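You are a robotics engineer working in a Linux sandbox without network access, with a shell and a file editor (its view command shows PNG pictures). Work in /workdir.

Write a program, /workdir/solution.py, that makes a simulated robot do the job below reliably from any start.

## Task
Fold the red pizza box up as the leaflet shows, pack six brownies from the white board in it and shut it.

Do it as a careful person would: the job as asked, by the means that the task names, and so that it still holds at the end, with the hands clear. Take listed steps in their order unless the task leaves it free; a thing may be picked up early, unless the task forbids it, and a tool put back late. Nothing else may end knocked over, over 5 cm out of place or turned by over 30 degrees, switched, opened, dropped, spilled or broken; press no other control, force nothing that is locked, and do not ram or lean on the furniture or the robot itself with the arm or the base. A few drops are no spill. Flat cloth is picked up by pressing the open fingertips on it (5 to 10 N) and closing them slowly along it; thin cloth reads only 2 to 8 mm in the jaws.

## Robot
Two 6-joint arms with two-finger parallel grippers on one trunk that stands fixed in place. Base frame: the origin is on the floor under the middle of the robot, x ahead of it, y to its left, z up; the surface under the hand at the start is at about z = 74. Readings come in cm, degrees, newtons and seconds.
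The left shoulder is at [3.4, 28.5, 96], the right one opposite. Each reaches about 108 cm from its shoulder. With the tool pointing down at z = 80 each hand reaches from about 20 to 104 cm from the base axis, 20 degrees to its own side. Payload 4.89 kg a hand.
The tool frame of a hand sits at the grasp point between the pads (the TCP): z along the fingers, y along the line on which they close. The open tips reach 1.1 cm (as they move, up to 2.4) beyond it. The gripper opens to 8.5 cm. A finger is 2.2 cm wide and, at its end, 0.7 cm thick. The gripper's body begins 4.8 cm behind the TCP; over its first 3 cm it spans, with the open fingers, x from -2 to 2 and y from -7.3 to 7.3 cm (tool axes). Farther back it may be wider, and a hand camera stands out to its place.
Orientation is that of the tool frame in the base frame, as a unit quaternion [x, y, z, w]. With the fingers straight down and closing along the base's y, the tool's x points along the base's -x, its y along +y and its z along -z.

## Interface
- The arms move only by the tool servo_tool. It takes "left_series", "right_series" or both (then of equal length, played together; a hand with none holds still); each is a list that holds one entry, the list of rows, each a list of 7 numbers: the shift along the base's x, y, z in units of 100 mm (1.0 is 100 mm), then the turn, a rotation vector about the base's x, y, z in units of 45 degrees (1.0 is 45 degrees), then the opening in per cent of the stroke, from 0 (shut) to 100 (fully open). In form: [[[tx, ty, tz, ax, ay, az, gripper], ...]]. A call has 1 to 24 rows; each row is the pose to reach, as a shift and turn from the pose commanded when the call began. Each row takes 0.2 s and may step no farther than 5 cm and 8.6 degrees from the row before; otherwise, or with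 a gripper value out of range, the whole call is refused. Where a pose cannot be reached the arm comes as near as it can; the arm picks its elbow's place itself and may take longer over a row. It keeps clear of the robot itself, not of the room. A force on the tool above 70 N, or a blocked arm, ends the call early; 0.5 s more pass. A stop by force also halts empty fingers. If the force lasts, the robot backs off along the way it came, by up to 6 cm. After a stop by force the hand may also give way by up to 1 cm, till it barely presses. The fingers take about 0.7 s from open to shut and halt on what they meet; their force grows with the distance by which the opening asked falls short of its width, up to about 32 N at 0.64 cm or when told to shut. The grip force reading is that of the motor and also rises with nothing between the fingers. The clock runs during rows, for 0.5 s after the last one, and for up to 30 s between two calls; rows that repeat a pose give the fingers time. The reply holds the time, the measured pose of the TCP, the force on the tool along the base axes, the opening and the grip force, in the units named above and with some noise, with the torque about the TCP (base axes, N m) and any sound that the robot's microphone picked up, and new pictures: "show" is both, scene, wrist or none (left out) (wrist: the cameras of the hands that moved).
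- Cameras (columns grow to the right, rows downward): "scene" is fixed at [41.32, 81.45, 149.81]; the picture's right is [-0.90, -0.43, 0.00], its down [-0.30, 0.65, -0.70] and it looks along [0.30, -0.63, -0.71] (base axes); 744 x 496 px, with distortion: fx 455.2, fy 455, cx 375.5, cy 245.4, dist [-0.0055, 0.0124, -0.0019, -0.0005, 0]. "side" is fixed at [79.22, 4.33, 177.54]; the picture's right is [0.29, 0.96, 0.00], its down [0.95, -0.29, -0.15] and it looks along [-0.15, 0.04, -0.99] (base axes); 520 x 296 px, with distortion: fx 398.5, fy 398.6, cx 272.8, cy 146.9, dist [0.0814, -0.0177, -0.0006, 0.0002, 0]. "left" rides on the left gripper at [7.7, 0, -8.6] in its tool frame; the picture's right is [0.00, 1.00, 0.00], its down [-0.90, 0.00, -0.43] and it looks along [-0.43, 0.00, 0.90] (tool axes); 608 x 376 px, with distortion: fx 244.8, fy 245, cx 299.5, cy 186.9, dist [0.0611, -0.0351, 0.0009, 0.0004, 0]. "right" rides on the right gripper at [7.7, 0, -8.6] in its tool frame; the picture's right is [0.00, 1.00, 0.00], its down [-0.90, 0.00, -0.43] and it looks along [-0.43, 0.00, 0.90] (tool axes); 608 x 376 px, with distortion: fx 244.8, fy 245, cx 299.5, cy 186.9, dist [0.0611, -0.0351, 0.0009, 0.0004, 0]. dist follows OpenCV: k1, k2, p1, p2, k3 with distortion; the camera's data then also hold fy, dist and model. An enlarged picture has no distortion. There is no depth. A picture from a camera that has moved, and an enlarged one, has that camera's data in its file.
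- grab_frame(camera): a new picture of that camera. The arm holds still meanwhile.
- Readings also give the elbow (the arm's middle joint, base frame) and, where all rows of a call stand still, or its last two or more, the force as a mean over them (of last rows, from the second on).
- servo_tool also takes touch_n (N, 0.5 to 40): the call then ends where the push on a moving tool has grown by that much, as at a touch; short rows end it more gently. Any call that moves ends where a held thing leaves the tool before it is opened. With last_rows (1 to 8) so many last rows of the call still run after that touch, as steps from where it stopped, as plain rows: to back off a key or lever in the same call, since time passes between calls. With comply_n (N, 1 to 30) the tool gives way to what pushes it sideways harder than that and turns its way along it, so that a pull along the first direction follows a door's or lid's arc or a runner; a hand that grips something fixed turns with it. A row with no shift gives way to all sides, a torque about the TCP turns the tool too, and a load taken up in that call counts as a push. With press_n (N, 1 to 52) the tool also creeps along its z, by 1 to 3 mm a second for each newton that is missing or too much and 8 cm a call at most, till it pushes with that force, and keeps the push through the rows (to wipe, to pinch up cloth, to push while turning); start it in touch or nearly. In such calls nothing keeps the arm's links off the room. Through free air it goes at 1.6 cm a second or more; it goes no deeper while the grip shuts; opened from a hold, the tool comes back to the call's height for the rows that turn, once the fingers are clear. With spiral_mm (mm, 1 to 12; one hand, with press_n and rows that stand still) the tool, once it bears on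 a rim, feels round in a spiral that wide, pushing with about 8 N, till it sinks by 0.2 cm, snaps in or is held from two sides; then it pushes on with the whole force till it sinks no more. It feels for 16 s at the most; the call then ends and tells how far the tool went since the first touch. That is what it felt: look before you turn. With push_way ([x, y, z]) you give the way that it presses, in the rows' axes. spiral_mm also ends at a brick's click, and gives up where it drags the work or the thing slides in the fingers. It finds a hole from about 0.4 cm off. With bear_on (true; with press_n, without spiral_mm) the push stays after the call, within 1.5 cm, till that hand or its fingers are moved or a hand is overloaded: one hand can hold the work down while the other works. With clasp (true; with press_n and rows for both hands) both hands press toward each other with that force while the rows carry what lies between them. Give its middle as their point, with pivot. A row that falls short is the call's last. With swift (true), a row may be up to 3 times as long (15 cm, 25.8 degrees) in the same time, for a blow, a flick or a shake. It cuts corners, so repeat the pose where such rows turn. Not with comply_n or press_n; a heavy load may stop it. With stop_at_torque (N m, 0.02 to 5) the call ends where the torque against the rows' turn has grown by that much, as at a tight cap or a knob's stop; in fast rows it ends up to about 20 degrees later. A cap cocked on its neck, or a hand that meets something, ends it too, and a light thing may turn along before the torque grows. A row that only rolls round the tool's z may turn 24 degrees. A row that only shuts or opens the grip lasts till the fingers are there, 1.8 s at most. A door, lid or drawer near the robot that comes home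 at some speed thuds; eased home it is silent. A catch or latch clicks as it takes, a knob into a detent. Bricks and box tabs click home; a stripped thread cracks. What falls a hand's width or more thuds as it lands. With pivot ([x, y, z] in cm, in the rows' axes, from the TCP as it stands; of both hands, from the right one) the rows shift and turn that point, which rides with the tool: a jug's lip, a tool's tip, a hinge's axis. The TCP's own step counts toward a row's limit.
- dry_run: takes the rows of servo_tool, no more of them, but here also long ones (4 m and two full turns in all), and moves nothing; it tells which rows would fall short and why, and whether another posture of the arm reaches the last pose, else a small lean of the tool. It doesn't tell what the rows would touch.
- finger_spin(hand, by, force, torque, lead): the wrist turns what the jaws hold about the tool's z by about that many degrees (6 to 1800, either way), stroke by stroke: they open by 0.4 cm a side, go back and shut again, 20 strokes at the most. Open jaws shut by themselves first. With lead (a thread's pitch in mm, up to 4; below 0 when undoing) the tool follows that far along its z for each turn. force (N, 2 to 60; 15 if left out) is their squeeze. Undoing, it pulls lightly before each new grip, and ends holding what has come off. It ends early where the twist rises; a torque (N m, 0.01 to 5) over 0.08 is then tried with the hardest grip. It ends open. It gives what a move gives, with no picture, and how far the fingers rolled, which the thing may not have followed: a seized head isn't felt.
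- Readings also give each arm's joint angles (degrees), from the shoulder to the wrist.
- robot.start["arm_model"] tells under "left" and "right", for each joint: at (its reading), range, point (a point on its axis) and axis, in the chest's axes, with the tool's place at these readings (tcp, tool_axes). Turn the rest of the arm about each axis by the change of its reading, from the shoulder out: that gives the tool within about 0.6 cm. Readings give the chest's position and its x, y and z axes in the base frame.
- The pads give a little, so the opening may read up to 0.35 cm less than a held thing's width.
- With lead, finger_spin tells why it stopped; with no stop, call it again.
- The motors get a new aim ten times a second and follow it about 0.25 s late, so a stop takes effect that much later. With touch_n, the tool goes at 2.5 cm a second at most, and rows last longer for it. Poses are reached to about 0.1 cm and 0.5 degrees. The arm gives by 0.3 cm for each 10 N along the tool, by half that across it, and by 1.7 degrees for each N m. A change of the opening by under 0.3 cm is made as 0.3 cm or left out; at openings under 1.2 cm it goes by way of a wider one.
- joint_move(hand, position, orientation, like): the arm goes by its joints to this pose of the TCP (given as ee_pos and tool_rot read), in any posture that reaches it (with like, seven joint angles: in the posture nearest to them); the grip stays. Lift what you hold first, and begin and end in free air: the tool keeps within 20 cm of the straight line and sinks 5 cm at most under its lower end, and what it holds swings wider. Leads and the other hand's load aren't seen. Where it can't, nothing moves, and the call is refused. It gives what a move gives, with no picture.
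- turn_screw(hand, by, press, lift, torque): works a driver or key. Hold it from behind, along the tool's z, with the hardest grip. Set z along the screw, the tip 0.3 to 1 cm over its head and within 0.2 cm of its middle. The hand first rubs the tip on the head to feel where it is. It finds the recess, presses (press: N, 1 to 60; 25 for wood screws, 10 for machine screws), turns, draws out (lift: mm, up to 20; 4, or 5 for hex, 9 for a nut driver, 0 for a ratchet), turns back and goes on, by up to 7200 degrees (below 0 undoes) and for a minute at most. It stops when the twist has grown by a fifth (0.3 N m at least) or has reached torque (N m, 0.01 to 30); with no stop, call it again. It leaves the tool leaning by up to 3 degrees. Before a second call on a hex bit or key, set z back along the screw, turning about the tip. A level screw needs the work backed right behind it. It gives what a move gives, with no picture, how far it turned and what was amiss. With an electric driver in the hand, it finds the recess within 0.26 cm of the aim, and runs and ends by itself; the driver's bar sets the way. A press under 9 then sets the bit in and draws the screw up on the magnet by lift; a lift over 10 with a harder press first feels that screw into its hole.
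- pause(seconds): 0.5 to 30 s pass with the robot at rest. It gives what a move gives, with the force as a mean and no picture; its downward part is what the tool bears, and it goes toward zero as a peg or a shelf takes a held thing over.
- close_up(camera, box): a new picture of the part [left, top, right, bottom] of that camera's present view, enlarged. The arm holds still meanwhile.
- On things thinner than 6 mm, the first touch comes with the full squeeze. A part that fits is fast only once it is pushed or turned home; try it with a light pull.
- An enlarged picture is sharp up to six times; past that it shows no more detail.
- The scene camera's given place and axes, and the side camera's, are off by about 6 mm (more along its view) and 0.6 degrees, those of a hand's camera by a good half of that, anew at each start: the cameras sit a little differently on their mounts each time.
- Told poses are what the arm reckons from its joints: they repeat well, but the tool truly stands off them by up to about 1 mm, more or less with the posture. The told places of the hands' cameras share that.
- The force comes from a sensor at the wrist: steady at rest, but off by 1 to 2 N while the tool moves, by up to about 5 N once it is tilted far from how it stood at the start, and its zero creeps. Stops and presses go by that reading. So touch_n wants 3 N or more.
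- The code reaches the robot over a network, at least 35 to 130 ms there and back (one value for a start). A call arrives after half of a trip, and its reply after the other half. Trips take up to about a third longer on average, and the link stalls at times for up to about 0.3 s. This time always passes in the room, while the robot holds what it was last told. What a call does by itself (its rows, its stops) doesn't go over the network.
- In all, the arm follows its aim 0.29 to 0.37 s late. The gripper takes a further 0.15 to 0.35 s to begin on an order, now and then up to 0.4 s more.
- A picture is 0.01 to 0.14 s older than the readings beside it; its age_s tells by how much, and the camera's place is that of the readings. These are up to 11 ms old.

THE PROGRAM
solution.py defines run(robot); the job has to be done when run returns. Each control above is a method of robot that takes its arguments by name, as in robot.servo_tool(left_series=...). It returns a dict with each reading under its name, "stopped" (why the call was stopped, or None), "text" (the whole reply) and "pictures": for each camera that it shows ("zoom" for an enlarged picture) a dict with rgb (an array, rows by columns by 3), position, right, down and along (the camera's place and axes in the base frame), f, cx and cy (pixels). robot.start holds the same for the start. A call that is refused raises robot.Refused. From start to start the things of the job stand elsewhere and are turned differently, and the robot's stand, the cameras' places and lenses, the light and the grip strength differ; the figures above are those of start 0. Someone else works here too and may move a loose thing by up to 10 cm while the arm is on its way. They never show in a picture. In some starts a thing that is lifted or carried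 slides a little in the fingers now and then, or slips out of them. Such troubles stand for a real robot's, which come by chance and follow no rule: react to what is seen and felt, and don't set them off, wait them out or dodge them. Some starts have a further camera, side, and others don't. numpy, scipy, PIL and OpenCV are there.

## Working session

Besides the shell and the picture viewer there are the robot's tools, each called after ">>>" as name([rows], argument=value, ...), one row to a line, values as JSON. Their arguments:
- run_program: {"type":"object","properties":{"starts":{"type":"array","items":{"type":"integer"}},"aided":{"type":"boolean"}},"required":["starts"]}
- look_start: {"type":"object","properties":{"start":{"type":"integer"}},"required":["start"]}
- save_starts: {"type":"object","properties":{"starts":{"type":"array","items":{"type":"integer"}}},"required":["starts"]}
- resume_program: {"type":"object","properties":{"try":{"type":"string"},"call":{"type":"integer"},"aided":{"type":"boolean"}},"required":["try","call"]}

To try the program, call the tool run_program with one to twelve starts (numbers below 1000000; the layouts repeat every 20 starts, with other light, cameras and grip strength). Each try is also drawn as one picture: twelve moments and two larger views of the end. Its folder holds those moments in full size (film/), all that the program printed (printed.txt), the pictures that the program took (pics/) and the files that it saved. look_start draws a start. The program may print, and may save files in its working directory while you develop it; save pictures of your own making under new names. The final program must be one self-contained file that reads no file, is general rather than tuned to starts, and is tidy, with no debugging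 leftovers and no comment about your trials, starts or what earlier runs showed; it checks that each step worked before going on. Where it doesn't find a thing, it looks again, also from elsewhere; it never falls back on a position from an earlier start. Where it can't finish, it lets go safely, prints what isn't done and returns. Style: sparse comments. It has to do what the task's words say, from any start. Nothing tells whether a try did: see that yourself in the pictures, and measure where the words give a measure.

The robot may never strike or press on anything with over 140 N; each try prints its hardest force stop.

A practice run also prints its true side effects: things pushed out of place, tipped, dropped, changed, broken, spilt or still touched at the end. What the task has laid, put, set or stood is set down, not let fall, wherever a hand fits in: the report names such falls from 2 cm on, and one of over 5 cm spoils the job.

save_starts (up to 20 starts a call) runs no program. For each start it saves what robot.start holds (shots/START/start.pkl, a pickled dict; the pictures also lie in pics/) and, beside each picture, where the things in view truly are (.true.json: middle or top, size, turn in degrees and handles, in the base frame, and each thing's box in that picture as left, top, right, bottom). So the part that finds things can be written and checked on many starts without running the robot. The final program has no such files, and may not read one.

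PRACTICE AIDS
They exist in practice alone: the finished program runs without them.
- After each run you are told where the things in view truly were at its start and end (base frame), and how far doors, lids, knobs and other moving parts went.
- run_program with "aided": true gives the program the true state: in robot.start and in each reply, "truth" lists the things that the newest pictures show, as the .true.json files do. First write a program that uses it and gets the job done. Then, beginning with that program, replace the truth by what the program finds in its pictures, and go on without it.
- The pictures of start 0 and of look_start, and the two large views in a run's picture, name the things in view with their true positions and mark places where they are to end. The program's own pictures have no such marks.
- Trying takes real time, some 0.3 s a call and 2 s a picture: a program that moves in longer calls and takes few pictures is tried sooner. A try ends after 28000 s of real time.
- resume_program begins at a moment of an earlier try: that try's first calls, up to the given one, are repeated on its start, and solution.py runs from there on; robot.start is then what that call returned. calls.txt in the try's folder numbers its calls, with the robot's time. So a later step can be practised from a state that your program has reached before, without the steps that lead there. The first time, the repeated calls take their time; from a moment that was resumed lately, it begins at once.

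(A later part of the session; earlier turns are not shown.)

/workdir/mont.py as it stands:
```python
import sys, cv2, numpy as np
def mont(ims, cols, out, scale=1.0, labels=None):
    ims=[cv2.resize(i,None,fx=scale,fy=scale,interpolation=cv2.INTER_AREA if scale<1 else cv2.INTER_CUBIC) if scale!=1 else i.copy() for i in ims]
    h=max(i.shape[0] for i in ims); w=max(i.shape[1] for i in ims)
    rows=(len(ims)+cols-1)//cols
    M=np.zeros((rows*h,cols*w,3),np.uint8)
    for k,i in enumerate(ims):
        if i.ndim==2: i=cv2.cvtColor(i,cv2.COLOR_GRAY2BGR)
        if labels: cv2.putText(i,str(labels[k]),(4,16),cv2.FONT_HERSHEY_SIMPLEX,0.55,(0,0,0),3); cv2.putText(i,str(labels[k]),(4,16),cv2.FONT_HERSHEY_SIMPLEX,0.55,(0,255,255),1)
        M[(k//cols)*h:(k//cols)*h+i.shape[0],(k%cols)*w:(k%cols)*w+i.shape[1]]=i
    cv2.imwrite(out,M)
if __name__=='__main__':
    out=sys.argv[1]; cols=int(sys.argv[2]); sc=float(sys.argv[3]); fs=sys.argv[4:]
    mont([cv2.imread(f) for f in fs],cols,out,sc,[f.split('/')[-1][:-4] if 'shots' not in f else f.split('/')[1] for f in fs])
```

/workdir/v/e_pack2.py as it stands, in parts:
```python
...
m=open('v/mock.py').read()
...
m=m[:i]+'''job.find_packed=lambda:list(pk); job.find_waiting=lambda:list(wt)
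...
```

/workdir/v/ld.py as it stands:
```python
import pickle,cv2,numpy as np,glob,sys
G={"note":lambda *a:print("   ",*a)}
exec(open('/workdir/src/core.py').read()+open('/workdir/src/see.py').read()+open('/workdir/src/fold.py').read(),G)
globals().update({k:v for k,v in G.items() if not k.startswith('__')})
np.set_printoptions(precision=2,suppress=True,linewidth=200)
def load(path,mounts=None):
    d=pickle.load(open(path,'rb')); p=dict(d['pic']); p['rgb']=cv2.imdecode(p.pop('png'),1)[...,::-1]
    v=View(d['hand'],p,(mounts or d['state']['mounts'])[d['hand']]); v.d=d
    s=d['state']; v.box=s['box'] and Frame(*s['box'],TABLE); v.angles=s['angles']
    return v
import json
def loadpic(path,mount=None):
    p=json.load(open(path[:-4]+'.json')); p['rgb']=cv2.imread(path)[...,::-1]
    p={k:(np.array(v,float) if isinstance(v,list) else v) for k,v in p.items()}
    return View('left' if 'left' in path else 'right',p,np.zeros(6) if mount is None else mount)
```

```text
truly, parts that move: skinning box right clip turns from 0 (shut) to 90 (open) degrees: 0 at the start, 0 to 0 on the way, 0 at the end; skinning box front clip turns from 0 (shut) to 90 (open) degrees: 0 at the start, 0 to 0 on the way, 0 at the end; skinning box back clip turns from 0 (shut) to 90 (open) degrees: 0 at the start, 0 to 0 on the way, 0 at the end; skinning box left clip turns from 0 (shut) to 90 (open) degrees: 0 at the start, 0 to 0 on the way, 0 at the end; red pizza box left side turns from 90 (shut) to 0 (open) degrees: -0 at the start, -0.1 to 131.7 on the way, 89.5 at the end; red pizza box front wall turns from 90 (shut) to 0 (open) degrees: -0 at the start, -0 to 91.6 on the way, 89.4 at the end; red pizza box left front ear turns from 90 (shut) to 0 (open) degrees: -0 at the start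, -0.2 to 136.2 on the way, 89.6 at the end; red pizza box wall top turns from 90 (shut) to 0 (open) degrees: -0 at the start, -1.1 to 94.5 on the way, 92.2 at the end
near wall: stopped in row 4 (right hand): the force on the tool passed its limit at 70 N (the readings are from after the stop); the commanded pose is now the measured one
brownie: it slipped from the fingers
brownie: it slipped from the fingers
brownie: it slipped from the fingers
brownie: it slipped from the fingers
done

start 26: the program ran to its end; ended at 676 s after 419 calls; force stops 0; side effects: none; picture: runs/063_start26/film.png
truly, at the start (base frame, cm): red pizza box middle [57.2, 18.0, 74.1], turned 2.0 degrees; brownie middle [55.9, -10.4, 76.2], turned 173.0 degrees; red pizza box inside top [57.2, 18.1, 74.3], turned 2.0 degrees; brownie middle [47.9, -10.0, 76.2], turned -180.0 degrees; brownie middle [47.5, -18.0, 76.2], turned 179.0 degrees; brownie middle [55.1, -26.4, 76.2], turned 172.0 degrees; brownie middle [55.5, -18.4, 76.2], turned -178.0 degrees; brownie middle [47.1, -26.0, 76.2], turned 175.0 degrees; skinning box lid middle [57.0, -42.5, 75.7], turned -180.0 degrees; skinning box left clip middle [67.3, -42.5, 74.6], turned to 0.0 degrees (shut 0.0, open 90.0); skinning box back clip middle [57.0, -49.9, 74.6], turned to 0.0 degrees (shut 0.0, open 90.0); red pizza box right side middle [69.2, 18.5, 74.1], turned to 0.0 degrees (shut 90.0, open 0.0); leaflet middle [85.1, 12.2, 87.3], turned -95.0 degrees; skinning box front clip middle [57.0, -35.1, 74.6], turned to 0.0 degrees (shut 0.0, open 90.0); red pizza box right back ear middle [68.7, 31.0, 74.1], turned to 0.0 degrees (shut 90.0, open 0.0); skinning box right clip middle [46.7, -42.5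, 74.6], turned to 0.0 degrees (shut 0.0, open 90.0)
truly, at the end (base frame, cm): red pizza box middle [52.5, 9.6, 74.1], turned -2.0 degrees; brownie middle [58.1, 13.6, 75.5], turned 178.0 degrees; red pizza box inside top [52.5, 9.7, 74.3], turned -2.0 degrees; brownie middle [47.5, 14.2, 75.5], turned 88.0 degrees; brownie middle [52.8, 14.0, 75.5], turned 178.0 degrees; brownie middle [58.1, 6.8, 75.5], turned 178.0 degrees; brownie middle [46.6, 7.3, 75.5], turned 88.0 degrees; brownie middle [52.5, 7.0, 75.5], turned 178.0 degrees; red pizza box lid middle [52.5, 10.0, 78.6], turned to 91.6 degrees (shut 90.0, open 0.0); white board middle [51.5, -18.2, 74.5], turned -3.0 degrees; red pizza box back wall middle [52.9, 19.7, 76.6], turned to 90.5 degrees (shut 90.0, open 0.0); red pizza box left back ear middle [45.9, 19.6, 76.6], turned to 90.3 degrees (shut 90.0, open 0.0); red pizza box left front ear middle [45.3, 0.0, 76.6], turned to 89.6 degrees (shut 90.0, open 0.0); red pizza box wall top middle [52.1, -0.3, 78.9], turned to 92.4 degrees (shut 90.0, open 0.0); red pizza box right back ear middle [59.8, 19.0, 76.6], turned to 91.2 degrees (shut 90.0, open 0.0); red pizza box left lid wing middle [43.2, 10.1, 76.7], turned to 87.8 degrees (shut 90.0, open 0.0)
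truly, parts that move: skinning box left clip turns from 0 (shut) to 90 (open) degrees: 0 at the start, 0 to 0 on the way, 0 at the end; skinning box back clip turns from 0 (shut) to 90 (open) degrees: 0 at the start, 0 to 0 on the way, 0 at the end; red pizza box right side turns from 90 (shut) to 0 (open) degrees: 0 at the start, 0 to 130.6 on the way, 89.4 at the end; skinning box front clip turns from 0 (shut) to 90 (open) degrees: 0 at the start, 0 to 0 on the way, 0 at the end; red pizza box right back ear turns from 90 (shut) to 0 (open) degrees: 0 at the start, 0 to 160.4 on the way, 91.2 at the end; skinning box right clip turns from 0 (shut) to 90 (open) degrees: 0 at the start, 0 to 0 on the way, 0 at the end; red pizza box left back ear turns from 90 (shut) to 0 (open) degrees: 0 at the start, 0 to 158.9 on the way, 90.3 at the end; red pizza box left side turns from 90 (shut) to 0 (open) degrees: 0 at the start, 0 to 132.1 on the way, 89.4 at the end
brownie: it slipped from the fingers
brownie: it slipped from the fingers
brownie: it slipped from the fingers
brownie: it slipped from the fingers
done

start 27: the program ran to its end; ended at 765 s after 502 calls; force stops 0; side effects: none; picture: runs/063_start27/film.png
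truly, at the start (base frame, cm): red pizza box middle [56.3, 21.9, 74.1], turned 31.0 degrees; brownie middle [61.0, -23.2, 76.2], turned 89.0 degrees; red pizza box inside top [56.2, 22.1, 74.3], turned 31.0 degrees; brownie middle [68.9, -24.1, 76.2], turned 80.0 degrees; brownie middle [53.9, -14.4, 76.2], turned 82.0 degrees; brownie middle [61.8, -15.3, 76.2], turned 86.0 degrees; brownie middle [53.0, -22.4, 76.2], turned 79.0 degrees; brownie middle [69.8, -16.1, 76.2], turned 87.0 degrees; leaflet middle [85.2, 17.6, 87.3], turned -88.0 degrees; skinning box lid middle [57.0, -37.5, 75.7], turned -180.0 degrees; skinning box front clip middle [57.0, -30.1, 74.6], turned to 0.0 degrees (shut 0.0, open 90.0); skinning box back clip middle [57.0, -44.9, 74.6], turned to 0.0 degrees (shut 0.0, open 90.0); red pizza box right side middle [66.7, 28.1, 74.1], turned to 0.0 degrees (shut 90.0, open 0.0); skinning box left clip middle [67.3, -37.5, 74.6], turned to 0.0 degrees (shut 0.0, open 90.0); skinning box right clip middle [46.7, -37.5, 74.6], turned to 0.0 degrees (shut 0.0, open 90.0); red pizza box right front ear middle [73.1, 17.1, 74.1], turned to -0.0 degrees (shut 90.0, open 0.0)
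truly, at the end (base frame, cm): red pizza box middle [52.3, 15.1, 74.1], turned 1.0 degrees; brownie middle [57.7, 19.4, 75.5], turned 91.0 degrees; red pizza box inside top [52.3, 15.3, 74.3], turned 1.0 degrees; brownie middle [46.7, 19.2, 75.5], turned -179.0 degrees; brownie middle [52.6, 19.3, 75.5], turned 2.0 degrees; brownie middle [57.8, 12.3, 75.5], turned 91.0 degrees; brownie middle [47.1, 12.1, 75.5], turned 91.0 degrees; brownie middle [51.7, 12.2, 75.5], turned 1.0 degrees; red pizza box lid middle [52.3, 15.5, 78.6], turned to 91.6 degrees (shut 90.0, open 0.0); red pizza box back wall middle [52.1, 25.2, 76.6], turned to 90.5 degrees (shut 90.0, open 0.0); red pizza box left back ear middle [45.1, 24.7, 76.6], turned to 90.7 degrees (shut 90.0, open 0.0); red pizza box left front ear middle [45.8, 5.1, 76.6], turned to 89.6 degrees (shut 90.0, open 0.0); red pizza box wall top middle [52.5, 5.2, 78.9], turned to 92.3 degrees (shut 90.0, open 0.0); red pizza box right back ear middle [59.0, 25.0, 76.6], turned to 92.2 degrees (shut 90.0, open 0.0); red pizza box left lid wing middle [43.0, 15.1, 76.7], turned to 87.8 degrees (shut 90.0, open 0.0); red pizza box left side middle [42.6, 14.9, 76.6], turned to 89.4 degrees (shut 90.0, open 0.0)
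truly, parts that move: skinning box front clip turns from 0 (shut) to 90 (open) degrees: 0 at the start, 0 to 0 on the way, 0 at the end; skinning box back clip turns from 0 (shut) to 90 (open) degrees: 0 at the start, 0 to 0 on the way, 0 at the end; red pizza box right side turns from 90 (shut) to 0 (open) degrees: 0 at the start, 0 to 130.4 on the way, 89.4 at the end; skinning box left clip turns from 0 (shut) to 90 (open) degrees: 0 at the start, 0 to 0 on the way, 0 at the end; skinning box right clip turns from 0 (shut) to 90 (open) degrees: 0 at the start, 0 to 0 on the way, 0 at the end; red pizza box right front ear turns from 90 (shut) to 0 (open) degrees: -0 at the start, -0 to 136.9 on the way, 89.6 at the end; red pizza box left back ear turns from 90 (shut) to 0 (open) degrees: 0 at the start, 0 to 158.9 on the way, 90.7 at the end; red pizza box back wall turns from 90 (shut) to 0 (open) degrees: -0 at the start, -0.2 to 90.5 on the way, 90.5 at the end
flap: the edge slipped off the finger
brownie: it slipped from the fingers
brownie: it slipped from the fingers
brownie: the brownie is gone
brownie: the brownie is gone
brownie: the brownie is gone
brownie: it slipped from the fingers
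brownie: it slipped from the fingers
brownie: it slipped from the fingers
brownie: something is in the way
brownie: the brownie is gone
done

start 28: the program ran to its end; ended at 781 s after 500 calls; force stops 0; side effects: none; picture: runs/063_start28/film.png
truly, at the start (base frame, cm): red pizza box middle [53.1, 24.5, 74.1], turned 7.0 degrees; brownie middle [45.6, -5.9, 76.2], turned 78.0 degrees; red pizza box inside top [53.1, 24.7, 74.3], turned 7.0 degrees; brownie middle [60.0, -16.6, 76.2], turned 76.0 degrees; brownie middle [52.1, -15.2, 76.2], turned 85.0 degrees; brownie middle [44.2, -13.8, 76.2], turned 75.0 degrees; brownie middle [61.4, -8.8, 76.2], turned 83.0 degrees; brownie middle [53.5, -7.3, 76.2], turned 82.0 degrees; leaflet middle [79.5, 18.9, 87.3], turned -93.0 degrees; skinning box left clip middle [62.3, -37.5, 74.6], turned to 0.0 degrees (shut 0.0, open 90.0); tea towel middle [80.5, -22.1, 76.0], its own corners [[81.9, -36.7, 74.1], [86.7, -23.0, 74.1], [75.2, -10.9, 74.1], [75.5, -21.1, 76.4]], 21% lying open; red pizza box right side middle [65.1, 26.1, 74.1], turned to 0.0 degrees (shut 90.0, open 0.0); red pizza box right front ear middle [66.7, 13.4, 74.1], turned to -0.0 degrees (shut 90.0, open 0.0); skinning box front clip middle [52.0, -30.1, 74.6], turned to 0.0 degrees (shut 0.0, open 90.0); skinning box lid middle [52.0, -37.5, 75.7], turned -180.0 degrees; red pizza box front wall middle [54.7, 12.1, 74.1], turned to -0.0 degrees (shut 90.0, open 0.0)
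truly, at the end (base frame, cm): red pizza box middle [47.5, 14.4, 74.1], turned -1.0 degrees; brownie middle [53.1, 18.5, 75.5], turned 88.0 degrees; red pizza box inside top [47.5, 14.5, 74.3], turned -1.0 degrees; brownie middle [42.5, 18.8, 75.5], turned -1.0 degrees; brownie middle [47.7, 18.6, 75.5], turned 89.0 degrees; brownie middle [52.9, 11.5, 75.5], turned 89.0 degrees; brownie middle [42.2, 11.8, 75.5], turned -1.0 degrees; brownie middle [47.3, 11.7, 75.5], turned 89.0 degrees; red pizza box lid middle [47.5, 14.8, 78.6], turned to 91.6 degrees (shut 90.0, open 0.0); red pizza box back wall middle [47.7, 24.5, 76.6], turned to 90.5 degrees (shut 90.0, open 0.0); red pizza box left back ear middle [40.8, 24.3, 76.6], turned to 90.4 degrees (shut 90.0, open 0.0); red pizza box left front ear middle [40.5, 4.7, 76.6], turned to 89.6 degrees (shut 90.0, open 0.0); red pizza box wall top middle [47.3, 4.5, 78.9], turned to 92.6 degrees (shut 90.0, open 0.0); red pizza box left lid wing middle [38.2, 14.8, 76.7], turned to 87.8 degrees (shut 90.0, open 0.0); red pizza box front wall middle [47.2, 4.2, 76.6], turned to 89.4 degrees (shut 90.0, open 0.0); red pizza box left side middle [37.8, 14.6, 76.6], turned to 89.5 degrees (shut 90.0, open 0.0)
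truly, parts that move: skinning box left clip turns from 0 (shut) to 90 (open) degrees: 0 at the start, 0 to 0 on the way, 0 at the end; red pizza box right side turns from 90 (shut) to 0 (open) degrees: 0 at the start, 0 to 129.8 on the way, 89.5 at the end; red pizza box right front ear turns from 90 (shut) to 0 (open) degrees: -0 at the start, -0 to 138.3 on the way, 89.6 at the end; skinning box front clip turns from 0 (shut) to 90 (open) degrees: 0 at the start, 0 to 0 on the way, 0 at the end; red pizza box front wall turns from 90 (shut) to 0 (open) degrees: -0 at the start, -0.1 to 91.1 on the way, 89.4 at the end; red pizza box wall top turns from 90 (shut) to 0 (open) degrees: -0 at the start, -0.8 to 94.6 on the way, 92.6 at the end; red pizza box inner wall turns from 90 (shut) to 0 (open) degrees: 0 at the start, 0 to 122.1 on the way, 86.6 at the end; red pizza box left side turns from 90 (shut) to 0 (open) degrees: 0 at the start, 0 to 132.5 on the way, 89.5 at the end
brownie: it slipped from the fingers
brownie: it slipped from the fingers
brownie: it slipped from the fingers
brownie: it slipped from the fingers
done

start 209: the program ran to its end; ended at 678 s after 422 calls; force stops 0; side effects: none; picture: runs/063_start209/film.png
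truly, at the start (base frame, cm): red pizza box middle [50.7, 15.6, 74.1], turned -11.0 degrees; brownie middle [56.4, -17.0, 76.2], turned 83.0 degrees; red pizza box inside top [50.8, 15.8, 74.3], turned -11.0 degrees; brownie middle [64.3, -18.3, 76.2], turned 84.0 degrees; brownie middle [47.2, -23.6, 76.2], turned 76.0 degrees; brownie middle [48.5, -15.7, 76.2], turned 79.0 degrees; brownie middle [63.0, -26.2, 76.2], turned 77.0 degrees; brownie middle [55.1, -24.9, 76.2], turned 86.0 degrees; skinning box left clip middle [62.3, -42.5, 74.6], turned to 0.0 degrees (shut 0.0, open 90.0); skinning box front clip middle [52.0, -35.1, 74.6], turned to 0.0 degrees (shut 0.0, open 90.0); skinning box lid middle [52.0, -42.5, 75.7], turned -180.0 degrees; skinning box back clip middle [52.0, -49.9, 74.6], turned to 0.0 degrees (shut 0.0, open 90.0); white board middle [55.8, -20.9, 74.5], turned -99.0 degrees; skinning box right clip middle [41.7, -42.5, 74.6], turned to 0.0 degrees (shut 0.0, open 90.0); tea towel middle [80.5, -27.1, 76.0], its own corners [[81.9, -41.7, 74.1], [86.7, -28.0, 74.1], [75.2, -15.9, 74.1], [75.5, -26.1, 76.4]], 21% lying open; red pizza box right side middle [62.6, 13.3, 74.1], turned to 0.0 degrees (shut 90.0, open 0.0)
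truly, at the end (base frame, cm): red pizza box middle [47.3, 3.9, 74.1], turned -2.0 degrees; brownie middle [53.0, 8.1, 75.5], turned 87.0 degrees; red pizza box inside top [47.3, 4.1, 74.3], turned -2.0 degrees; brownie middle [42.2, 8.5, 75.5], turned 88.0 degrees; brownie middle [47.6, 8.3, 75.5], turned 88.0 degrees; brownie middle [52.7, 1.0, 75.5], turned -3.0 degrees; brownie middle [41.9, 1.6, 75.5], turned 88.0 degrees; brownie middle [47.1, 1.4, 75.5], turned 87.0 degrees; red pizza box lid middle [47.3, 4.4, 78.6], turned to 91.6 degrees (shut 90.0, open 0.0); red pizza box back wall middle [47.7, 14.1, 76.6], turned to 90.5 degrees (shut 90.0, open 0.0); red pizza box left back ear middle [40.7, 14.0, 76.6], turned to 90.5 degrees (shut 90.0, open 0.0); red pizza box left front ear middle [40.2, -5.6, 76.6], turned to 89.6 degrees (shut 90.0, open 0.0); red pizza box wall top middle [46.9, -5.9, 78.9], turned to 90.9 degrees (shut 90.0, open 0.0); red pizza box right back ear middle [54.7, 13.4, 76.6], turned to 91.5 degrees (shut 90.0, open 0.0); red pizza box left lid wing middle [38.0, 4.5, 76.7], turned to 87.8 degrees (shut 90.0, open 0.0); red pizza box front wall middle [46.9, -6.2, 76.6], turned to 89.4 degrees (shut 90.0, open 0.0)
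truly, parts that move: skinning box left clip turns from 0 (shut) to 90 (open) degrees: 0 at the start, 0 to 0 on the way, 0 at the end; skinning box front clip turns from 0 (shut) to 90 (open) degrees: 0 at the start, 0 to 0 on the way, 0 at the end; skinning box back clip turns from 0 (shut) to 90 (open) degrees: 0 at the start, 0 to 0 on the way, 0 at the end; skinning box right clip turns from 0 (shut) to 90 (open) degrees: 0 at the start, 0 to 0 on the way, 0 at the end; red pizza box right side turns from 90 (shut) to 0 (open) degrees: 0 at the start, 0 to 131.1 on the way, 89.3 at the end; red pizza box front wall turns from 90 (shut) to 0 (open) degrees: -0 at the start, -0.1 to 92.8 on the way, 89.4 at the end; red pizza box back wall turns from 90 (shut) to 0 (open) degrees: -0 at the start, -0.4 to 90.5 on the way, 90.5 at the end; red pizza box left back ear turns from 90 (shut) to 0 (open) degrees: 0 at the start, 0 to 158.8 on the way, 90.5 at the end
brownie: it slipped from the fingers
brownie: it slipped from the fingers
brownie: it slipped from the fingers
brownie: it slipped from the fingers
done
```

```bash
cd /workdir && for s in 23 27; do echo == $s; awk '/DROP/{n++} n>=1' runs/063_start$s/log.txt | grep -v "look#\|nut \[" | cut -c1-170 | sed -n '1,200p' | awk -v s=$s 'BEGIN{c=0} /DROP/{c++} (s==23&&c>=3)||(s==27&&c>=2)' | head -$((s==23?22:75)); done
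```

```text
== 23
    DROP 0 6 [  0.9  -12.52   8.52]
  !! brownie: it slipped from the fingers
    waiting [(0.55, 'top', [11.4, -28.2, 1.0]), (0.54, 'top', [-4.4, -29.2, 1.0]), (0.32, 'top', [0.6, -13.1, 0.3])]
  !! brownie: the brownie is gone
    waiting [(0.55, 'top', [-4.3, -29.2, 1.0]), (0.52, 'top', [11.4, -28.2, 1.0]), (0.33, 'top', [0.6, -13.3, 1.0])]
  !! brownie: the brownie is gone
    waiting [(0.53, 'top', [11.4, -28.2, 1.0]), (0.53, 'top', [-4.3, -29.1, 1.0]), (0.32, 'top', [0.7, -13.0, 0.3])]
  !! brownie: the brownie is gone
    waiting [(0.54, 'top', [-4.3, -29.2, 1.0]), (0.54, 'top', [11.4, -28.2, 1.0]), (0.33, 'top', [0.6, -13.3, 1.0])]
  !! brownie: the brownie is gone
    waiting [(0.55, 'top', [-4.4, -29.2, 1.0]), (0.54, 'top', [11.4, -28.2, 1.0]), (0.34, 'top', [0.5, -13.3, 1.0])]
  !! brownie: the brownie is gone
    waiting [(0.55, 'top', [-4.3, -29.2, 1.0]), (0.54, 'top', [11.3, -28.3, 1.0]), (0.33, 'top', [0.5, -13.4, 1.0])]
  !! brownie: the brownie is gone
    waiting [(0.55, 'top', [-4.4, -29.2, 1.0]), (0.53, 'top', [11.3, -28.3, 1.0]), (0.33, 'top', [0.6, -13.1, 0.3])]
  !! brownie: the brownie is gone
    waiting [(0.54, 'top', [-4.3, -29.2, 1.0]), (0.53, 'top', [11.3, -28.2, 1.0]), (0.33, 'top', [0.5, -13.3, 1.0])]
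  !! brownie: the brownie is gone
    waiting [(0.54, 'top', [11.4, -28.2, 1.0]), (0.53, 'top', [-4.3, -29.1, 1.0]), (0.33, 'top', [0.6, -13.3, 1.0])]
  !! brownie: the brownie is gone
    waiting [(0.53, 'top', [11.4, -28.3, 1.0]), (0.53, 'top', [-4.3, -29.3, 1.0]), (0.32, 'top', [0.6, -13.1, 0.3])]
  !! brownie: the brownie is gone
== 27
    DROP 0 8 [ -0.68 -12.15   8.52]
  !! brownie: it slipped from the fingers
    waiting [(0.69, 'top', [18.1, -21.7, 0.3]), (0.68, 'top', [9.1, -29.0, 1.0]), (0.59, 'top', [16.9, -29.9, 1.0]), (0.52, 'top', [1.2, -28.3, 1.0]), (0.33, 'top', [-2.3
  !! brownie: the brownie is gone
    waiting [(0.7, 'top', [9.0, -29.1, 1.0]), (0.69, 'top', [18.0, -21.7, 0.3]), (0.6, 'top', [16.9, -29.9, 1.0]), (0.54, 'top', [1.2, -28.3, 1.0]), (0.32, 'top', [-2.2, 
  !! brownie: the brownie is gone
    waiting [(0.68, 'top', [18.0, -21.7, 0.3]), (0.67, 'top', [9.0, -29.0, 1.0]), (0.58, 'top', [16.8, -29.8, 1.0]), (0.53, 'top', [1.2, -28.3, 1.0]), (0.32, 'top', [-2.2
  !! brownie: the brownie is gone
    waiting [(0.69, 'top', [9.1, -29.0, 1.0]), (0.68, 'top', [18.1, -21.8, 0.3]), (0.59, 'top', [16.9, -29.9, 1.0]), (0.53, 'top', [1.2, -28.3, 1.0]), (0.32, 'top', [-2.2
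    over 0.2451167 top [49.59 -7.47 74.3 ] [-0.27  0.68 -0.7 ] 7.5
    hover 0 6.2 [array([ 0.48, -0.06])]
497 ground r tip=[ -2.44 -13.27   0.01] F=[-0.8 -0.3  1.4] op=6.23 gf=0.1 oF=[1. 1. 1.] stopped in row 15 (right hand): the force on the tool change
501 brownie r tip=[ -2.53 -13.23   0.55] F=[-0.8 -0.3  0.5] op=4.21 gf=1.2 oF=[1. 2. 1.] 
510 set r tip=[-5.36  4.35  1.12] F=[-1.1 -0.1  0. ] op=4.21 gf=1.1 oF=[1. 2. 1.] 
    waiting [(0.69, 'top', [18.0, -21.7, 0.3]), (0.66, 'top', [9.0, -29.1, 1.0]), (0.6, 'top', [16.8, -29.9, 1.0]), (0.54, 'top', [1.2, -28.3, 1.0])]
    over 0.538582 top [ 53.01 -22.45  75.  ] [-0.08  0.07  0.  ] -10.5
    hover 0 6.2 [array([-0.24, -0.07])]
523 ground r tip=[  1.07 -28.12   0.99] F=[-0.6  0.6  1.5] op=6.23 gf=0.4 oF=[1. 1. 1.] stopped in row 14 (right hand): the force on the tool change
527 brownie r tip=[  1.01 -28.22   1.54] F=[-1.2 -0.4  0.1] op=4.21 gf=1.2 oF=[1. 1. 1.] 
    DROP 8 9 [ -0.   -14.5    8.51]
  !! brownie: it slipped from the fingers
    waiting [(0.69, 'top', [18.0, -21.7, 0.3]), (0.67, 'top', [9.0, -29.1, 1.0]), (0.61, 'top', [16.8, -29.8, 1.0]), (0.39, 'top', [-1.5, -13.7, 1.0])]
    over 0.22458796 top [50.56 -7.3  74.3 ] [-0.02  0.6  -0.7 ] -3.0
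    hover 0 6.2 [array([0.25, 0.04])]
546 ground r tip=[ -1.52 -13.19   0.02] F=[-0.9 -0.3  1. ] op=6.21 gf=0.2 oF=[1. 2. 1.] stopped in row 15 (right hand): the force on the tool change
550 brownie r tip=[ -1.6  -13.11   0.61] F=[-0.6 -0.3  0.5] op=4.12 gf=1.6 oF=[1. 2. 1.] 
559 set r tip=[-0.03  4.33  0.91] F=[-0.9 -0.1  0. ] op=4.12 gf=1.8 oF=[1. 1. 1.] 
    waiting [(0.69, 'top', [18.1, -21.7, 0.3]), (0.67, 'top', [9.0, -29.1, 1.0]), (0.59, 'top', [16.9, -29.9, 1.0])]
    over 0.58649886 top [ 61.01 -23.38  75.  ] [ 0.07 -0.01  0.  ] -1.5
    hover 0 6.2 [array([-0.15,  0.06])]
572 ground r tip=[  9.04 -29.11   0.97] F=[-0.2 -0.2  1.2] op=6.23 gf=0.5 oF=[1. 1. 1.] stopped in row 14 (right hand): the force on the tool change
576 brownie r tip=[  9.12 -29.02   1.51] F=[-1.  -0.1 -0.5] op=4.21 gf=0.7 oF=[1. 1. 1.] 
584 set r tip=[ 5.42 -2.62  0.91] F=[-0.4 -0.2  0.5] op=4.21 gf=1.1 oF=[1. 2. 1.] 
    waiting [(0.68, 'top', [18.1, -21.7, 0.3]), (0.6, 'top', [16.9, -29.7, 1.0])]
    over 0.60055435 top [ 69.77 -16.21  75.  ] [-0.24 -0.12  0.7 ] -3.0
    hover 0 6.2 [array([-0.15, -0.09])]
597 ground r tip=[ 17.88 -21.7    1.  ] F=[-0.4 -0.1  0.8] op=6.23 gf=0.1 oF=[0. 2. 1.] stopped in row 14 (right hand): the force on the tool change
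601 brownie r tip=[ 17.7  -21.71   1.56] F=[-1.4 -0.5  1.3] op=4.21 gf=1.2 oF=[1. 2. 1.] 
    DROP 8 11 [  4.45 -16.31   8.51]
  !! brownie: it slipped from the fingers
    waiting [(0.61, 'top', [16.9, -29.9, 1.0]), (0.43, 'top', [5.3, -17.0, 0.3])]
    over 0.53869736 top [ 57.18 -11.17  75.  ] [-0.09  0.02  0.7 ] -1.5
    hover 0 6.2 [array([-0.24,  0.11])]
617 ground r tip=[  5.08 -16.99   0.98] F=[-1.  -0.2  1.9] op=6.21 gf=0.9 oF=[1. 2. 1.] stopped in row 14 (right hand): the force on the tool change
621 brownie r tip=[  5.12 -17.07   1.55] F=[-1.1 -0.1 -0.7] op=4.16 gf=1.0 oF=[1. 2. 1.] 
628 set r tip=[-5.44 -2.64  0.9 ] F=[-1.  -0.8 -0.1] op=4.16 gf=1.5 oF=[0. 2. 0.] 
    waiting [(0.61, 'top', [16.9, -29.8, 1.0])]
    over 0.5310113 top [ 68.95 -24.16  75.  ] [ 0.2 -0.   0. ] -10.5
    hover 0 6.2 [array([-0.11,  0.01])]
641 ground r tip=[ 17.11 -29.8    1.01] F=[-0.7  0.4  0.8] op=6.23 gf=0.1 oF=[1. 2. 1.] stopped in row 15 (right hand): the force on the tool change
645 brownie r tip=[ 17.08 -29.83   1.53] F=[-0.5  0.5  0.3] op=4.21 gf=1.1 oF=[1. 1. 1.] 
    DROP 11 13 [  1.71 -16.03   8.51]
  !! brownie: it slipped from the fingers
    waiting []
    waiting [(0.39, 'top', [1.5, -15.0, 1.0])]
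    over 0.26701242 top [53.88 -9.09 75.  ] [0.33 0.09 0.  ] -3.0
    hover 0 6.2 [array([-0.6 ,  0.13])]
666 ground r tip=[  1.84 -14.95   1.  ] F=[0.1 0.  2.2] op=6.21 gf=0.0 oF=[1. 1. 1.] stopped in row 14 (right hand): the force on the tool change
670 brownie r tip=[  1.79 -14.81   1.5 ] F=[-0.5 -0.1  0. ] op=4.16 gf=1.5 oF=[1. 2. 1.] 
    slid 676.7 [-0.   -2.62  5.07]
678 set r tip=[-0.   -2.62  5.07] F=[-0.6 -0.5  1.8] op=4.16 gf=1.8 oF=[1. 1. 1.] stopped in row 2 (right hand): the force on the tool changed
  !! brownie: something is in the way
    waiting [(0.29, 'top', [-0.3, -23.7, 0.3])]
  !! brownie: the brownie is gone
    waiting [(0.29, 'top', [-0.3, -23.7, 0.3])]
    over 0.22747238 top [53.08 -8.15 74.3 ] [ 0.46 -0.1   0.  ] 0.0
    hover 0 6.2 [array([0.61, 0.11])]
703 ground r tip=[  0.2  -23.82   0.97] F=[0.  0.1 1.7] op=6.23 gf=0.4 oF=[1. 2. 1.] stopped in row 14 (right hand): the force on the tool change
707 brownie r tip=[  0.17 -23.77   1.43] F=[-0.7  0.1  0. ] op=4.28 gf=2.7 oF=[1. 2. 1.] 
710 brownie r tip=[  0.17 -23.78   1.47] F=[-1. -0.  1.] op=4.21 gf=3.1 oF=[1. 2. 1.] 
718 set r tip=[-0.04 -2.59  1.93] F=[-0.9 -0.1  0. ] op=4.21 gf=2.7 oF=[0. 1. 1.] 
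731 lid up l tip=[ 0.03  7.97 16.03] F=[0.7 1.6 0. ] op=0.0 gf=16.5 oF=[-3. -1.  2.] 
737 squeezed l tip=[ 6.88  5.61 15.24] F=[ 7.6  0.4 -0.2] op=4.88 gf=3.2 oF=[-11.  -0.   2.] 
737 squeezed r tip=[-9.95  4.   14.94] F=[-10.5  -0.4   2.2] op=0.0 gf=14.3 oF=[ 8.  0. -0.] 
740 carried l tip=[ 6.68 -0.82  9.17] F=[6.9 1.2 5.1] op=4.92 gf=2.7 oF=[-10.  -3.   0.] 
```

```bash
cd /workdir && awk '/DROP/{n++} n>=1' runs/063_start21/log.txt | grep -v "look#\|nut \[\|hover" | cut -c1-150 
```

```text
    DROP 0 6 [  1.02 -20.2    4.73]
  !! brownie: it slipped from the fingers
    waiting [(0.7, 'top', [7.7, -29.1, 1.0]), (0.61, 'top', [15.5, -30.2, 1.0]), (0.61, 'top', [16.6, -22.4, 1.0]), (0.58, 'top', [-0.1, -28.0, 1.0]),
    over 0.5198631 top [53.34 -3.51 75.  ] [-0.1  -0.02  0.  ] -9.0
460 ground r tip=[  0.97 -20.34   1.02] F=[-0.5 -0.3  1.2] op=6.23 gf=0.2 oF=[-1. -3. -3.] stopped in row 14 (right hand): the force on the tool chang
464 brownie r tip=[  0.87 -20.4    1.5 ] F=[-0.6  0.4 -0.3] op=4.21 gf=1.3 oF=[-1. -3. -3.] 
472 set r tip=[5.32 4.27 0.92] F=[-0.8  0.1 -1. ] op=4.21 gf=1.1 oF=[-1. -3. -3.] 
    waiting [(0.71, 'top', [7.7, -29.1, 1.0]), (0.62, 'top', [15.5, -30.2, 1.0]), (0.62, 'top', [16.6, -22.4, 1.0]), (0.55, 'top', [-0.1, -28.0, 1.0])
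    over 0.5093522 top [61.26 -4.38 75.  ] [ 0.07 -0.04  0.  ] -6.0
487 ground r tip=[  8.76 -21.35   1.01] F=[0.2 0.5 0.8] op=6.21 gf=0.3 oF=[-1. -3. -3.] stopped in row 14 (right hand): the force on the tool change
491 brownie r tip=[  8.77 -21.33   1.51] F=[-0.5  0.7 -0.7] op=4.29 gf=10.1 oF=[-1. -3. -3.] 
494 brownie r tip=[  8.78 -21.35   1.51] F=[-0.9  0.6 -0.1] op=4.15 gf=1.7 oF=[-1. -3. -3.] 
    DROP 1 8 [  8.79 -21.31   6.63]
  !! brownie: it slipped from the fingers
    waiting [(0.7, 'top', [7.7, -29.1, 1.0]), (0.63, 'top', [16.6, -22.5, 1.0]), (0.62, 'top', [15.5, -30.2, 1.0]), (0.57, 'top', [-0.1, -28.0, 1.0]),
    over 0.5021454 top [61.3  -4.68 75.  ] [0.13 0.07 0.  ] -6.0
513 ground r tip=[  9.01 -21.43   1.  ] F=[-0.5  0.3  1. ] op=6.23 gf=0.2 oF=[-1. -2. -3.] stopped in row 14 (right hand): the force on the tool chang
517 brownie r tip=[  8.91 -21.57   1.48] F=[-0.7  0.3  0.3] op=4.21 gf=1.3 oF=[-1. -2. -3.] 
525 set r tip=[-5.39  4.24  0.9 ] F=[-0.9  0.2 -0.1] op=4.21 gf=0.9 oF=[-1. -2. -3.] 
    waiting [(0.66, 'top', [7.7, -29.1, 1.0]), (0.62, 'top', [16.5, -22.4, 1.0]), (0.61, 'top', [15.5, -30.1, 1.0]), (0.57, 'top', [-0.0, -28.0, 1.0])
    over 0.48713025 top [ 52.29 -11.2   75.  ] [-0.03 -0.03  0.  ] -13.5
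539 ground r tip=[ -0.16 -28.05   1.02] F=[-1.   0.8  0.7] op=6.23 gf=0.1 oF=[-1. -2. -3.] stopped in row 14 (right hand): the force on the tool chang
543 brownie r tip=[ -0.13 -28.13   1.47] F=[-0.8  0.5 -0.8] op=4.21 gf=1.4 oF=[-1. -3. -3.] 
551 set r tip=[-0.01  4.29  0.89] F=[-0.9  0.1 -0.1] op=4.21 gf=0.8 oF=[-1. -3. -2.] 
    waiting [(0.65, 'top', [7.7, -29.1, 1.0]), (0.61, 'top', [16.6, -22.3, 1.0]), (0.61, 'top', [15.5, -30.2, 1.0])]
    over 0.547624 top [ 60.19 -12.33  75.  ] [ 0.07 -0.04  0.  ] -3.0
564 ground r tip=[  7.77 -29.26   1.03] F=[ 0.2 -0.2  0.5] op=6.21 gf=0.5 oF=[-1. -3. -3.] stopped in row 14 (right hand): the force on the tool chang
568 brownie r tip=[  7.81 -29.21   1.58] F=[-1.1 -0.1 -0.2] op=4.23 gf=1.3 oF=[-1. -3. -3.] 
    slid 569.3 [  7.74 -29.27   5.35]
    DROP 2 9 [  6.64 -27.16   8.87]
  !! brownie: it slipped from the fingers
    waiting [(0.61, 'top', [16.5, -22.5, 1.0]), (0.6, 'top', [15.5, -30.3, 1.0]), (0.51, 'top', [5.7, -26.1, 1.0])]
    over 0.54684067 top [58.27 -9.3  75.  ] [ 0.15 -0.08  0.  ] 0.0
585 ground r tip=[  5.87 -26.17   1.01] F=[-0.4 -0.4 -0.3] op=6.21 gf=0.0 oF=[-0. -3. -3.] stopped in row 14 (right hand): the force on the tool chang
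590 brownie r tip=[  5.81 -26.25   1.58] F=[-0.5 -0.5  0.3] op=3.6 gf=8.8 oF=[-1. -3. -3.] 
    slid 590.4 [  5.79 -26.26   2.35]
598 set r tip=[ 5.35 -2.59  0.85] F=[-1.4 -0.  -0.4] op=4.21 gf=0.8 oF=[-1. -3. -3.] 
    waiting [(0.61, 'top', [15.5, -30.2, 1.0]), (0.6, 'top', [16.5, -22.2, 1.0])]
    over 0.5420863 top [69.24 -5.52 75.  ] [ 0.32 -0.07  0.  ] -4.5
611 ground r tip=[ 16.82 -22.32   1.  ] F=[-0.   0.2  0.2] op=6.23 gf=0.2 oF=[-1. -3. -3.] stopped in row 14 (right hand): the force on the tool chang
615 brownie r tip=[ 16.81 -22.33   1.57] F=[-1.1 -0.7 -1. ] op=4.21 gf=1.4 oF=[-1. -3. -3.] 
623 set r tip=[-5.44 -2.67  0.85] F=[-0.8 -0.  -0.5] op=4.21 gf=1.3 oF=[-1. -3. -3.] 
    waiting [(0.59, 'top', [15.5, -30.2, 1.0])]
    over 0.54616714 top [ 68.1  -13.46  75.  ] [ 0.24 -0.07  0.  ] -12.0
636 ground r tip=[ 15.68 -30.23   0.99] F=[-1.1 -0.2  0.6] op=6.21 gf=0.3 oF=[-1. -3. -3.] stopped in row 14 (right hand): the force on the tool chang
640 brownie r tip=[ 15.66 -30.25   1.47] F=[-0.6 -0.1  0. ] op=4.21 gf=0.8 oF=[-1. -2. -3.] 
    DROP 2 5 [-0.   -7.36  8.53]
  !! brownie: it slipped from the fingers
    over 0.94 bottom [52.49 14.33 74.3 ] [0.4  0.28 0.  ] 2.6
661 ground r tip=[ 0.02 -2.58  0.32] F=[-0.5  0.8  2.1] op=5.39 gf=0.0 oF=[-1. -2. -3.] stopped in row 15 (right hand): the force on the tool change
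665 brownie r tip=[ 0.02 -2.55  0.82] F=[-0.8 -0.2  0. ] op=4.32 gf=2.1 oF=[-1. -2. -3.] 
668 brownie r tip=[-0.01 -2.55  0.8 ] F=[-0.6 -0.   0. ] op=4.23 gf=1.9 oF=[-1. -3. -3.] 
677 set r tip=[  8.75 -21.29   1.52] F=[-0.5  0.1  0.2] op=4.23 gf=2.8 oF=[-1. -3. -3.] 
685 brownie r tip=[  8.7  -20.97   1.93] F=[-0.9 -1.3  2. ] op=4.32 gf=2.1 oF=[-1. -2. -3.] 
688 brownie r tip=[  8.77 -21.01   1.94] F=[-1.  -1.2  1.9] op=4.23 gf=2.5 oF=[-1. -2. -3.] 
692 rolled r tip=[  8.78 -21.67   3.21] F=[-2.2 -0.5 -0.6] op=4.15 gf=1.9 oF=[-1. -3. -3.] 
    waiting [(0.9, 'side', [9.0, -21.1, 0.3])]
    over 0.93 side [60.99 -4.36 74.3 ] [-0.4 -0.1  0. ] 90.0
709 ground r tip=[  8.53 -21.21   1.  ] F=[-0.8 -0.1  0.8] op=6.23 gf=0.3 oF=[-1. -2. -3.] stopped in row 14 (right hand): the force on the tool chang
713 brownie r tip=[  8.49 -21.21   1.54] F=[-1.5 -0.2 -0.5] op=4.21 gf=1.4 oF=[-1. -2. -3.] 
719 set r tip=[  8.73 -21.32   1.52] F=[-0.5  0.2 -0.1] op=4.21 gf=1.7 oF=[-1. -2. -3.] 
727 brownie r tip=[  8.73 -21.     2.73] F=[-0.5 -1.4  2.3] op=4.23 gf=1.8 oF=[-1. -2. -3.] 
732 rolled r tip=[  8.81 -21.7    3.06] F=[-2.7 -2.1 15.7] op=4.47 gf=6.2 oF=[-1. -2. -3.] 
    waiting [(0.57, 'top', [8.5, -20.8, 1.0])]
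    over 0.49228492 top [61.08 -3.7  75.  ] [0.15 0.27 0.  ] 0.0
748 ground r tip=[  8.75 -20.57   1.03] F=[-0.8  0.8  1.3] op=6.23 gf=0.1 oF=[-1. -2. -3.] stopped in row 14 (right hand): the force on the tool chang
753 brownie r tip=[  8.7  -20.62   1.52] F=[-1.  -0.5  0.9] op=4.21 gf=1.6 oF=[-1. -2. -3.] 
761 set r tip=[-0.05 -2.58  1.13] F=[-0.3 -0.5 -0.4] op=4.21 gf=1.3 oF=[-1. -3. -3.] 
774 lid up l tip=[-0.04  7.93 16.1 ] F=[-0.2 -1.  -1.5] op=0.0 gf=13.9 oF=[-0. -1.  1.] 
780 squeezed l tip=[ 6.78  5.57 15.26] F=[ 8.  -1.3 -1.2] op=4.96 gf=2.7 oF=[-7. -1.  3.] 
780 squeezed r tip=[-9.89  3.95 14.86] F=[-6.7 -1.4  2.9] op=0.0 gf=12.9 oF=[ 8. -1. -1.] 
782 carried l tip=[ 6.57 -0.84  9.23] F=[ 6.7 -1.8  4.8] op=4.99 gf=3.6 oF=[-6. -2. -1.] 
782 carried r tip=[-9.82 -2.04  7.55] F=[-5.9 -2.1 -1.1] op=0.0 gf=15.7 oF=[ 7. -2.  5.] 
793 lid down l tip=[ 0.   -2.22  5.04] F=[-0.1 -2.   4.2] op=0.0 gf=13.6 oF=[-1. -0.  1.] 
795 pressed l tip=[-0.   -2.23  4.79] F=[-2.4 -1.1 11. ] op=0.0 gf=13.7 oF=[-0. -0.  1.] 
  !! done
```

```bash
cd /workdir && grep -h " brownie r " runs/04[48]*/log.txt runs/05*/log.txt runs/063*/log.txt | wc -l; grep " brownie r " runs/04[48]*/log.txt runs/05*/log.txt runs/063*/log.txt | awk '{for(i=1;i<=NF;i++){if($i~/^op=/)op=substr($i,4)+0; if($i~/^gf=/)gf=substr($i,4)+0}; if(op<4.08||op>4.4||gf>4.5)print}' | cut -c1-150; awk '$2>584 && $2<593' runs/063_start21/calls.txt; python3 - <<'E'
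import sys; sys.path.insert(0,'/workdir/v'); sys.path.insert(0,'/workdir')
from ld import *
from mont import mont
ims=[];L=[]
for f in sorted(glob.glob('runs/063_start21/view*.pkl')):
    d=pickle.load(open(f,'rb'))
    if 560<d['time']<600: ims.append(cv2.imdecode(d['pic']['png'],1)[100:,150:450]); L.append(f"{d['time']:.1f}")
mont(ims,5,'/tmp/m.png',1.2,L)
E
```

```text
428
runs/044_start15/log.txt:442 brownie r tip=[  8.04 -21.22   1.48] F=[-0.3  0.1 -0.7] op=4.39 gf=6.2 oF=[-1. -0. -0.] 
runs/044_start16/log.txt:417 brownie r tip=[ -6.53 -20.45   1.48] F=[ 0.7 -0.1  0.5] op=4.04 gf=2.2 oF=[-1. -0. -1.] 
runs/044_start16/log.txt:442 brownie r tip=[  9.36 -22.69   1.52] F=[0.3 0.2 0.5] op=4.04 gf=1.9 oF=[-1. -1. -0.] 
runs/044_start18/log.txt:629 brownie r tip=[ -8.7  -20.78   1.52] F=[-0.3  1.   0.8] op=4.0 gf=2.8 oF=[0. 1. 1.] 
runs/044_start4/log.txt:459 brownie r tip=[ -0.01 -14.31   0.49] F=[-0.6  0.5 -0.7] op=3.92 gf=2.8 oF=[-1.  0. -0.] 
runs/044_start4/log.txt:572 brownie r tip=[ 16.68 -30.43   1.52] F=[-0.3  0.1  0.4] op=4.0 gf=1.6 oF=[-1.  0. -1.] 
runs/048_start25/log.txt:418 brownie r tip=[  8.6  -23.54   1.52] F=[-0.2 -0.7 -0.3] op=4.05 gf=2.0 oF=[2. 1. 3.] 
runs/048_start27/log.txt:430 brownie r tip=[  9.44 -21.     1.6 ] F=[-0.5 -0.2  0.4] op=4.05 gf=1.7 oF=[1. 1. 1.] 
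runs/048_start27/log.txt:482 brownie r tip=[  8.78 -28.97   1.56] F=[-1.2 -0.2  0. ] op=4.07 gf=2.0 oF=[1. 2. 1.] 
runs/048_start38/log.txt:403 brownie r tip=[ -0.3  -19.3    1.56] F=[ 0.  -0.8 -0.3] op=4.05 gf=1.9 oF=[-1. -3. -2.] 
runs/048_start39/log.txt:408 brownie r tip=[  4.85 -22.75   1.57] F=[-0.3  0.2  2.4] op=4.03 gf=2.3 oF=[ 1. -2. -1.] 
runs/052_start29/log.txt:421 brownie r tip=[  0.73 -20.73   1.54] F=[-0.2 -0.2  0.8] op=4.07 gf=1.6 oF=[ 1. -1. -1.] 
runs/052_start56/log.txt:445 brownie r tip=[ -6.87 -20.68   1.48] F=[ 0.3 -0.1  0. ] op=3.99 gf=2.2 oF=[-2. -1. -2.] 
runs/052_start56/log.txt:471 brownie r tip=[  8.87 -22.92   1.52] F=[ 0.3 -0.3  0.5] op=4.03 gf=2.1 oF=[-2. -1. -1.] 
runs/052_start56/log.txt:500 brownie r tip=[ -0.1  -29.65   1.67] F=[-0.3 -0.7  1.3] op=4.26 gf=5.3 oF=[-2. -0. -1.] 
runs/063_start20/log.txt:575 brownie r tip=[  3.26 -21.6    1.55] F=[-0.   0.5  0.4] op=4.03 gf=1.2 oF=[ 1. -3.  0.] 
runs/063_start20/log.txt:896 brownie r tip=[  3.14 -21.34   1.57] F=[-0.1  1.5  0. ] op=4.03 gf=1.7 oF=[ 2. -2.  0.] 
runs/063_start21/log.txt:491 brownie r tip=[  8.77 -21.33   1.51] F=[-0.5  0.7 -0.7] op=4.29 gf=10.1 oF=[-1. -3. -3.] 
runs/063_start21/log.txt:590 brownie r tip=[  5.81 -26.25   1.58] F=[-0.5 -0.5  0.3] op=3.6 gf=8.8 oF=[-1. -3. -3.] 
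runs/063_start22/log.txt:509 brownie r tip=[ -4.2  -20.68   2.73] F=[ 2.7 -0.3  2.8] op=3.57 gf=8.6 oF=[-1.  1.  1.] 
runs/063_start22/log.txt:808 brownie r tip=[ -3.39 -29.02   1.57] F=[0.1 0.2 0.5] op=3.57 gf=7.9 oF=[-1.  1.  1.] 
runs/063_start24/log.txt:1049 brownie r tip=[  2.41 -20.26   2.87] F=[ 0.2 -0.8 -0.3] op=4.03 gf=1.8 oF=[ 0.  0. -0.] 
runs/063_start25/log.txt:443 brownie r tip=[  1.44 -20.85   1.94] F=[ 0.9 -1.3  2. ] op=3.97 gf=5.9 oF=[2. 1. 1.] 
runs/063_start25/log.txt:557 brownie r tip=[-1.7  -7.44  0.83] F=[ 0.1 -0.1  0.2] op=4.05 gf=2.1 oF=[2. 1. 1.] 
runs/063_start25/log.txt:605 brownie r tip=[  1.25 -20.48   1.49] F=[ 0.3 -0.4  0.9] op=4.05 gf=2.2 oF=[2. 1. 2.] 
runs/063_start25/log.txt:918 brownie r tip=[ 14.4  -33.32   1.53] F=[0.6 0.1 2.4] op=4.05 gf=2.2 oF=[1. 1. 2.] 
runs/063_start27/log.txt:452 brownie r tip=[  9.79 -21.16   1.54] F=[-0.8  0.3  0.2] op=4.07 gf=2.0 oF=[1. 1. 1.] 
364 585.3 s servo_tool
365 586.1 s servo_tool
366 587.5 s servo_tool
367 589.6 s servo_tool
368 589.7 s grab_frame
369 590.4 s servo_tool
370 590.5 s grab_frame
```

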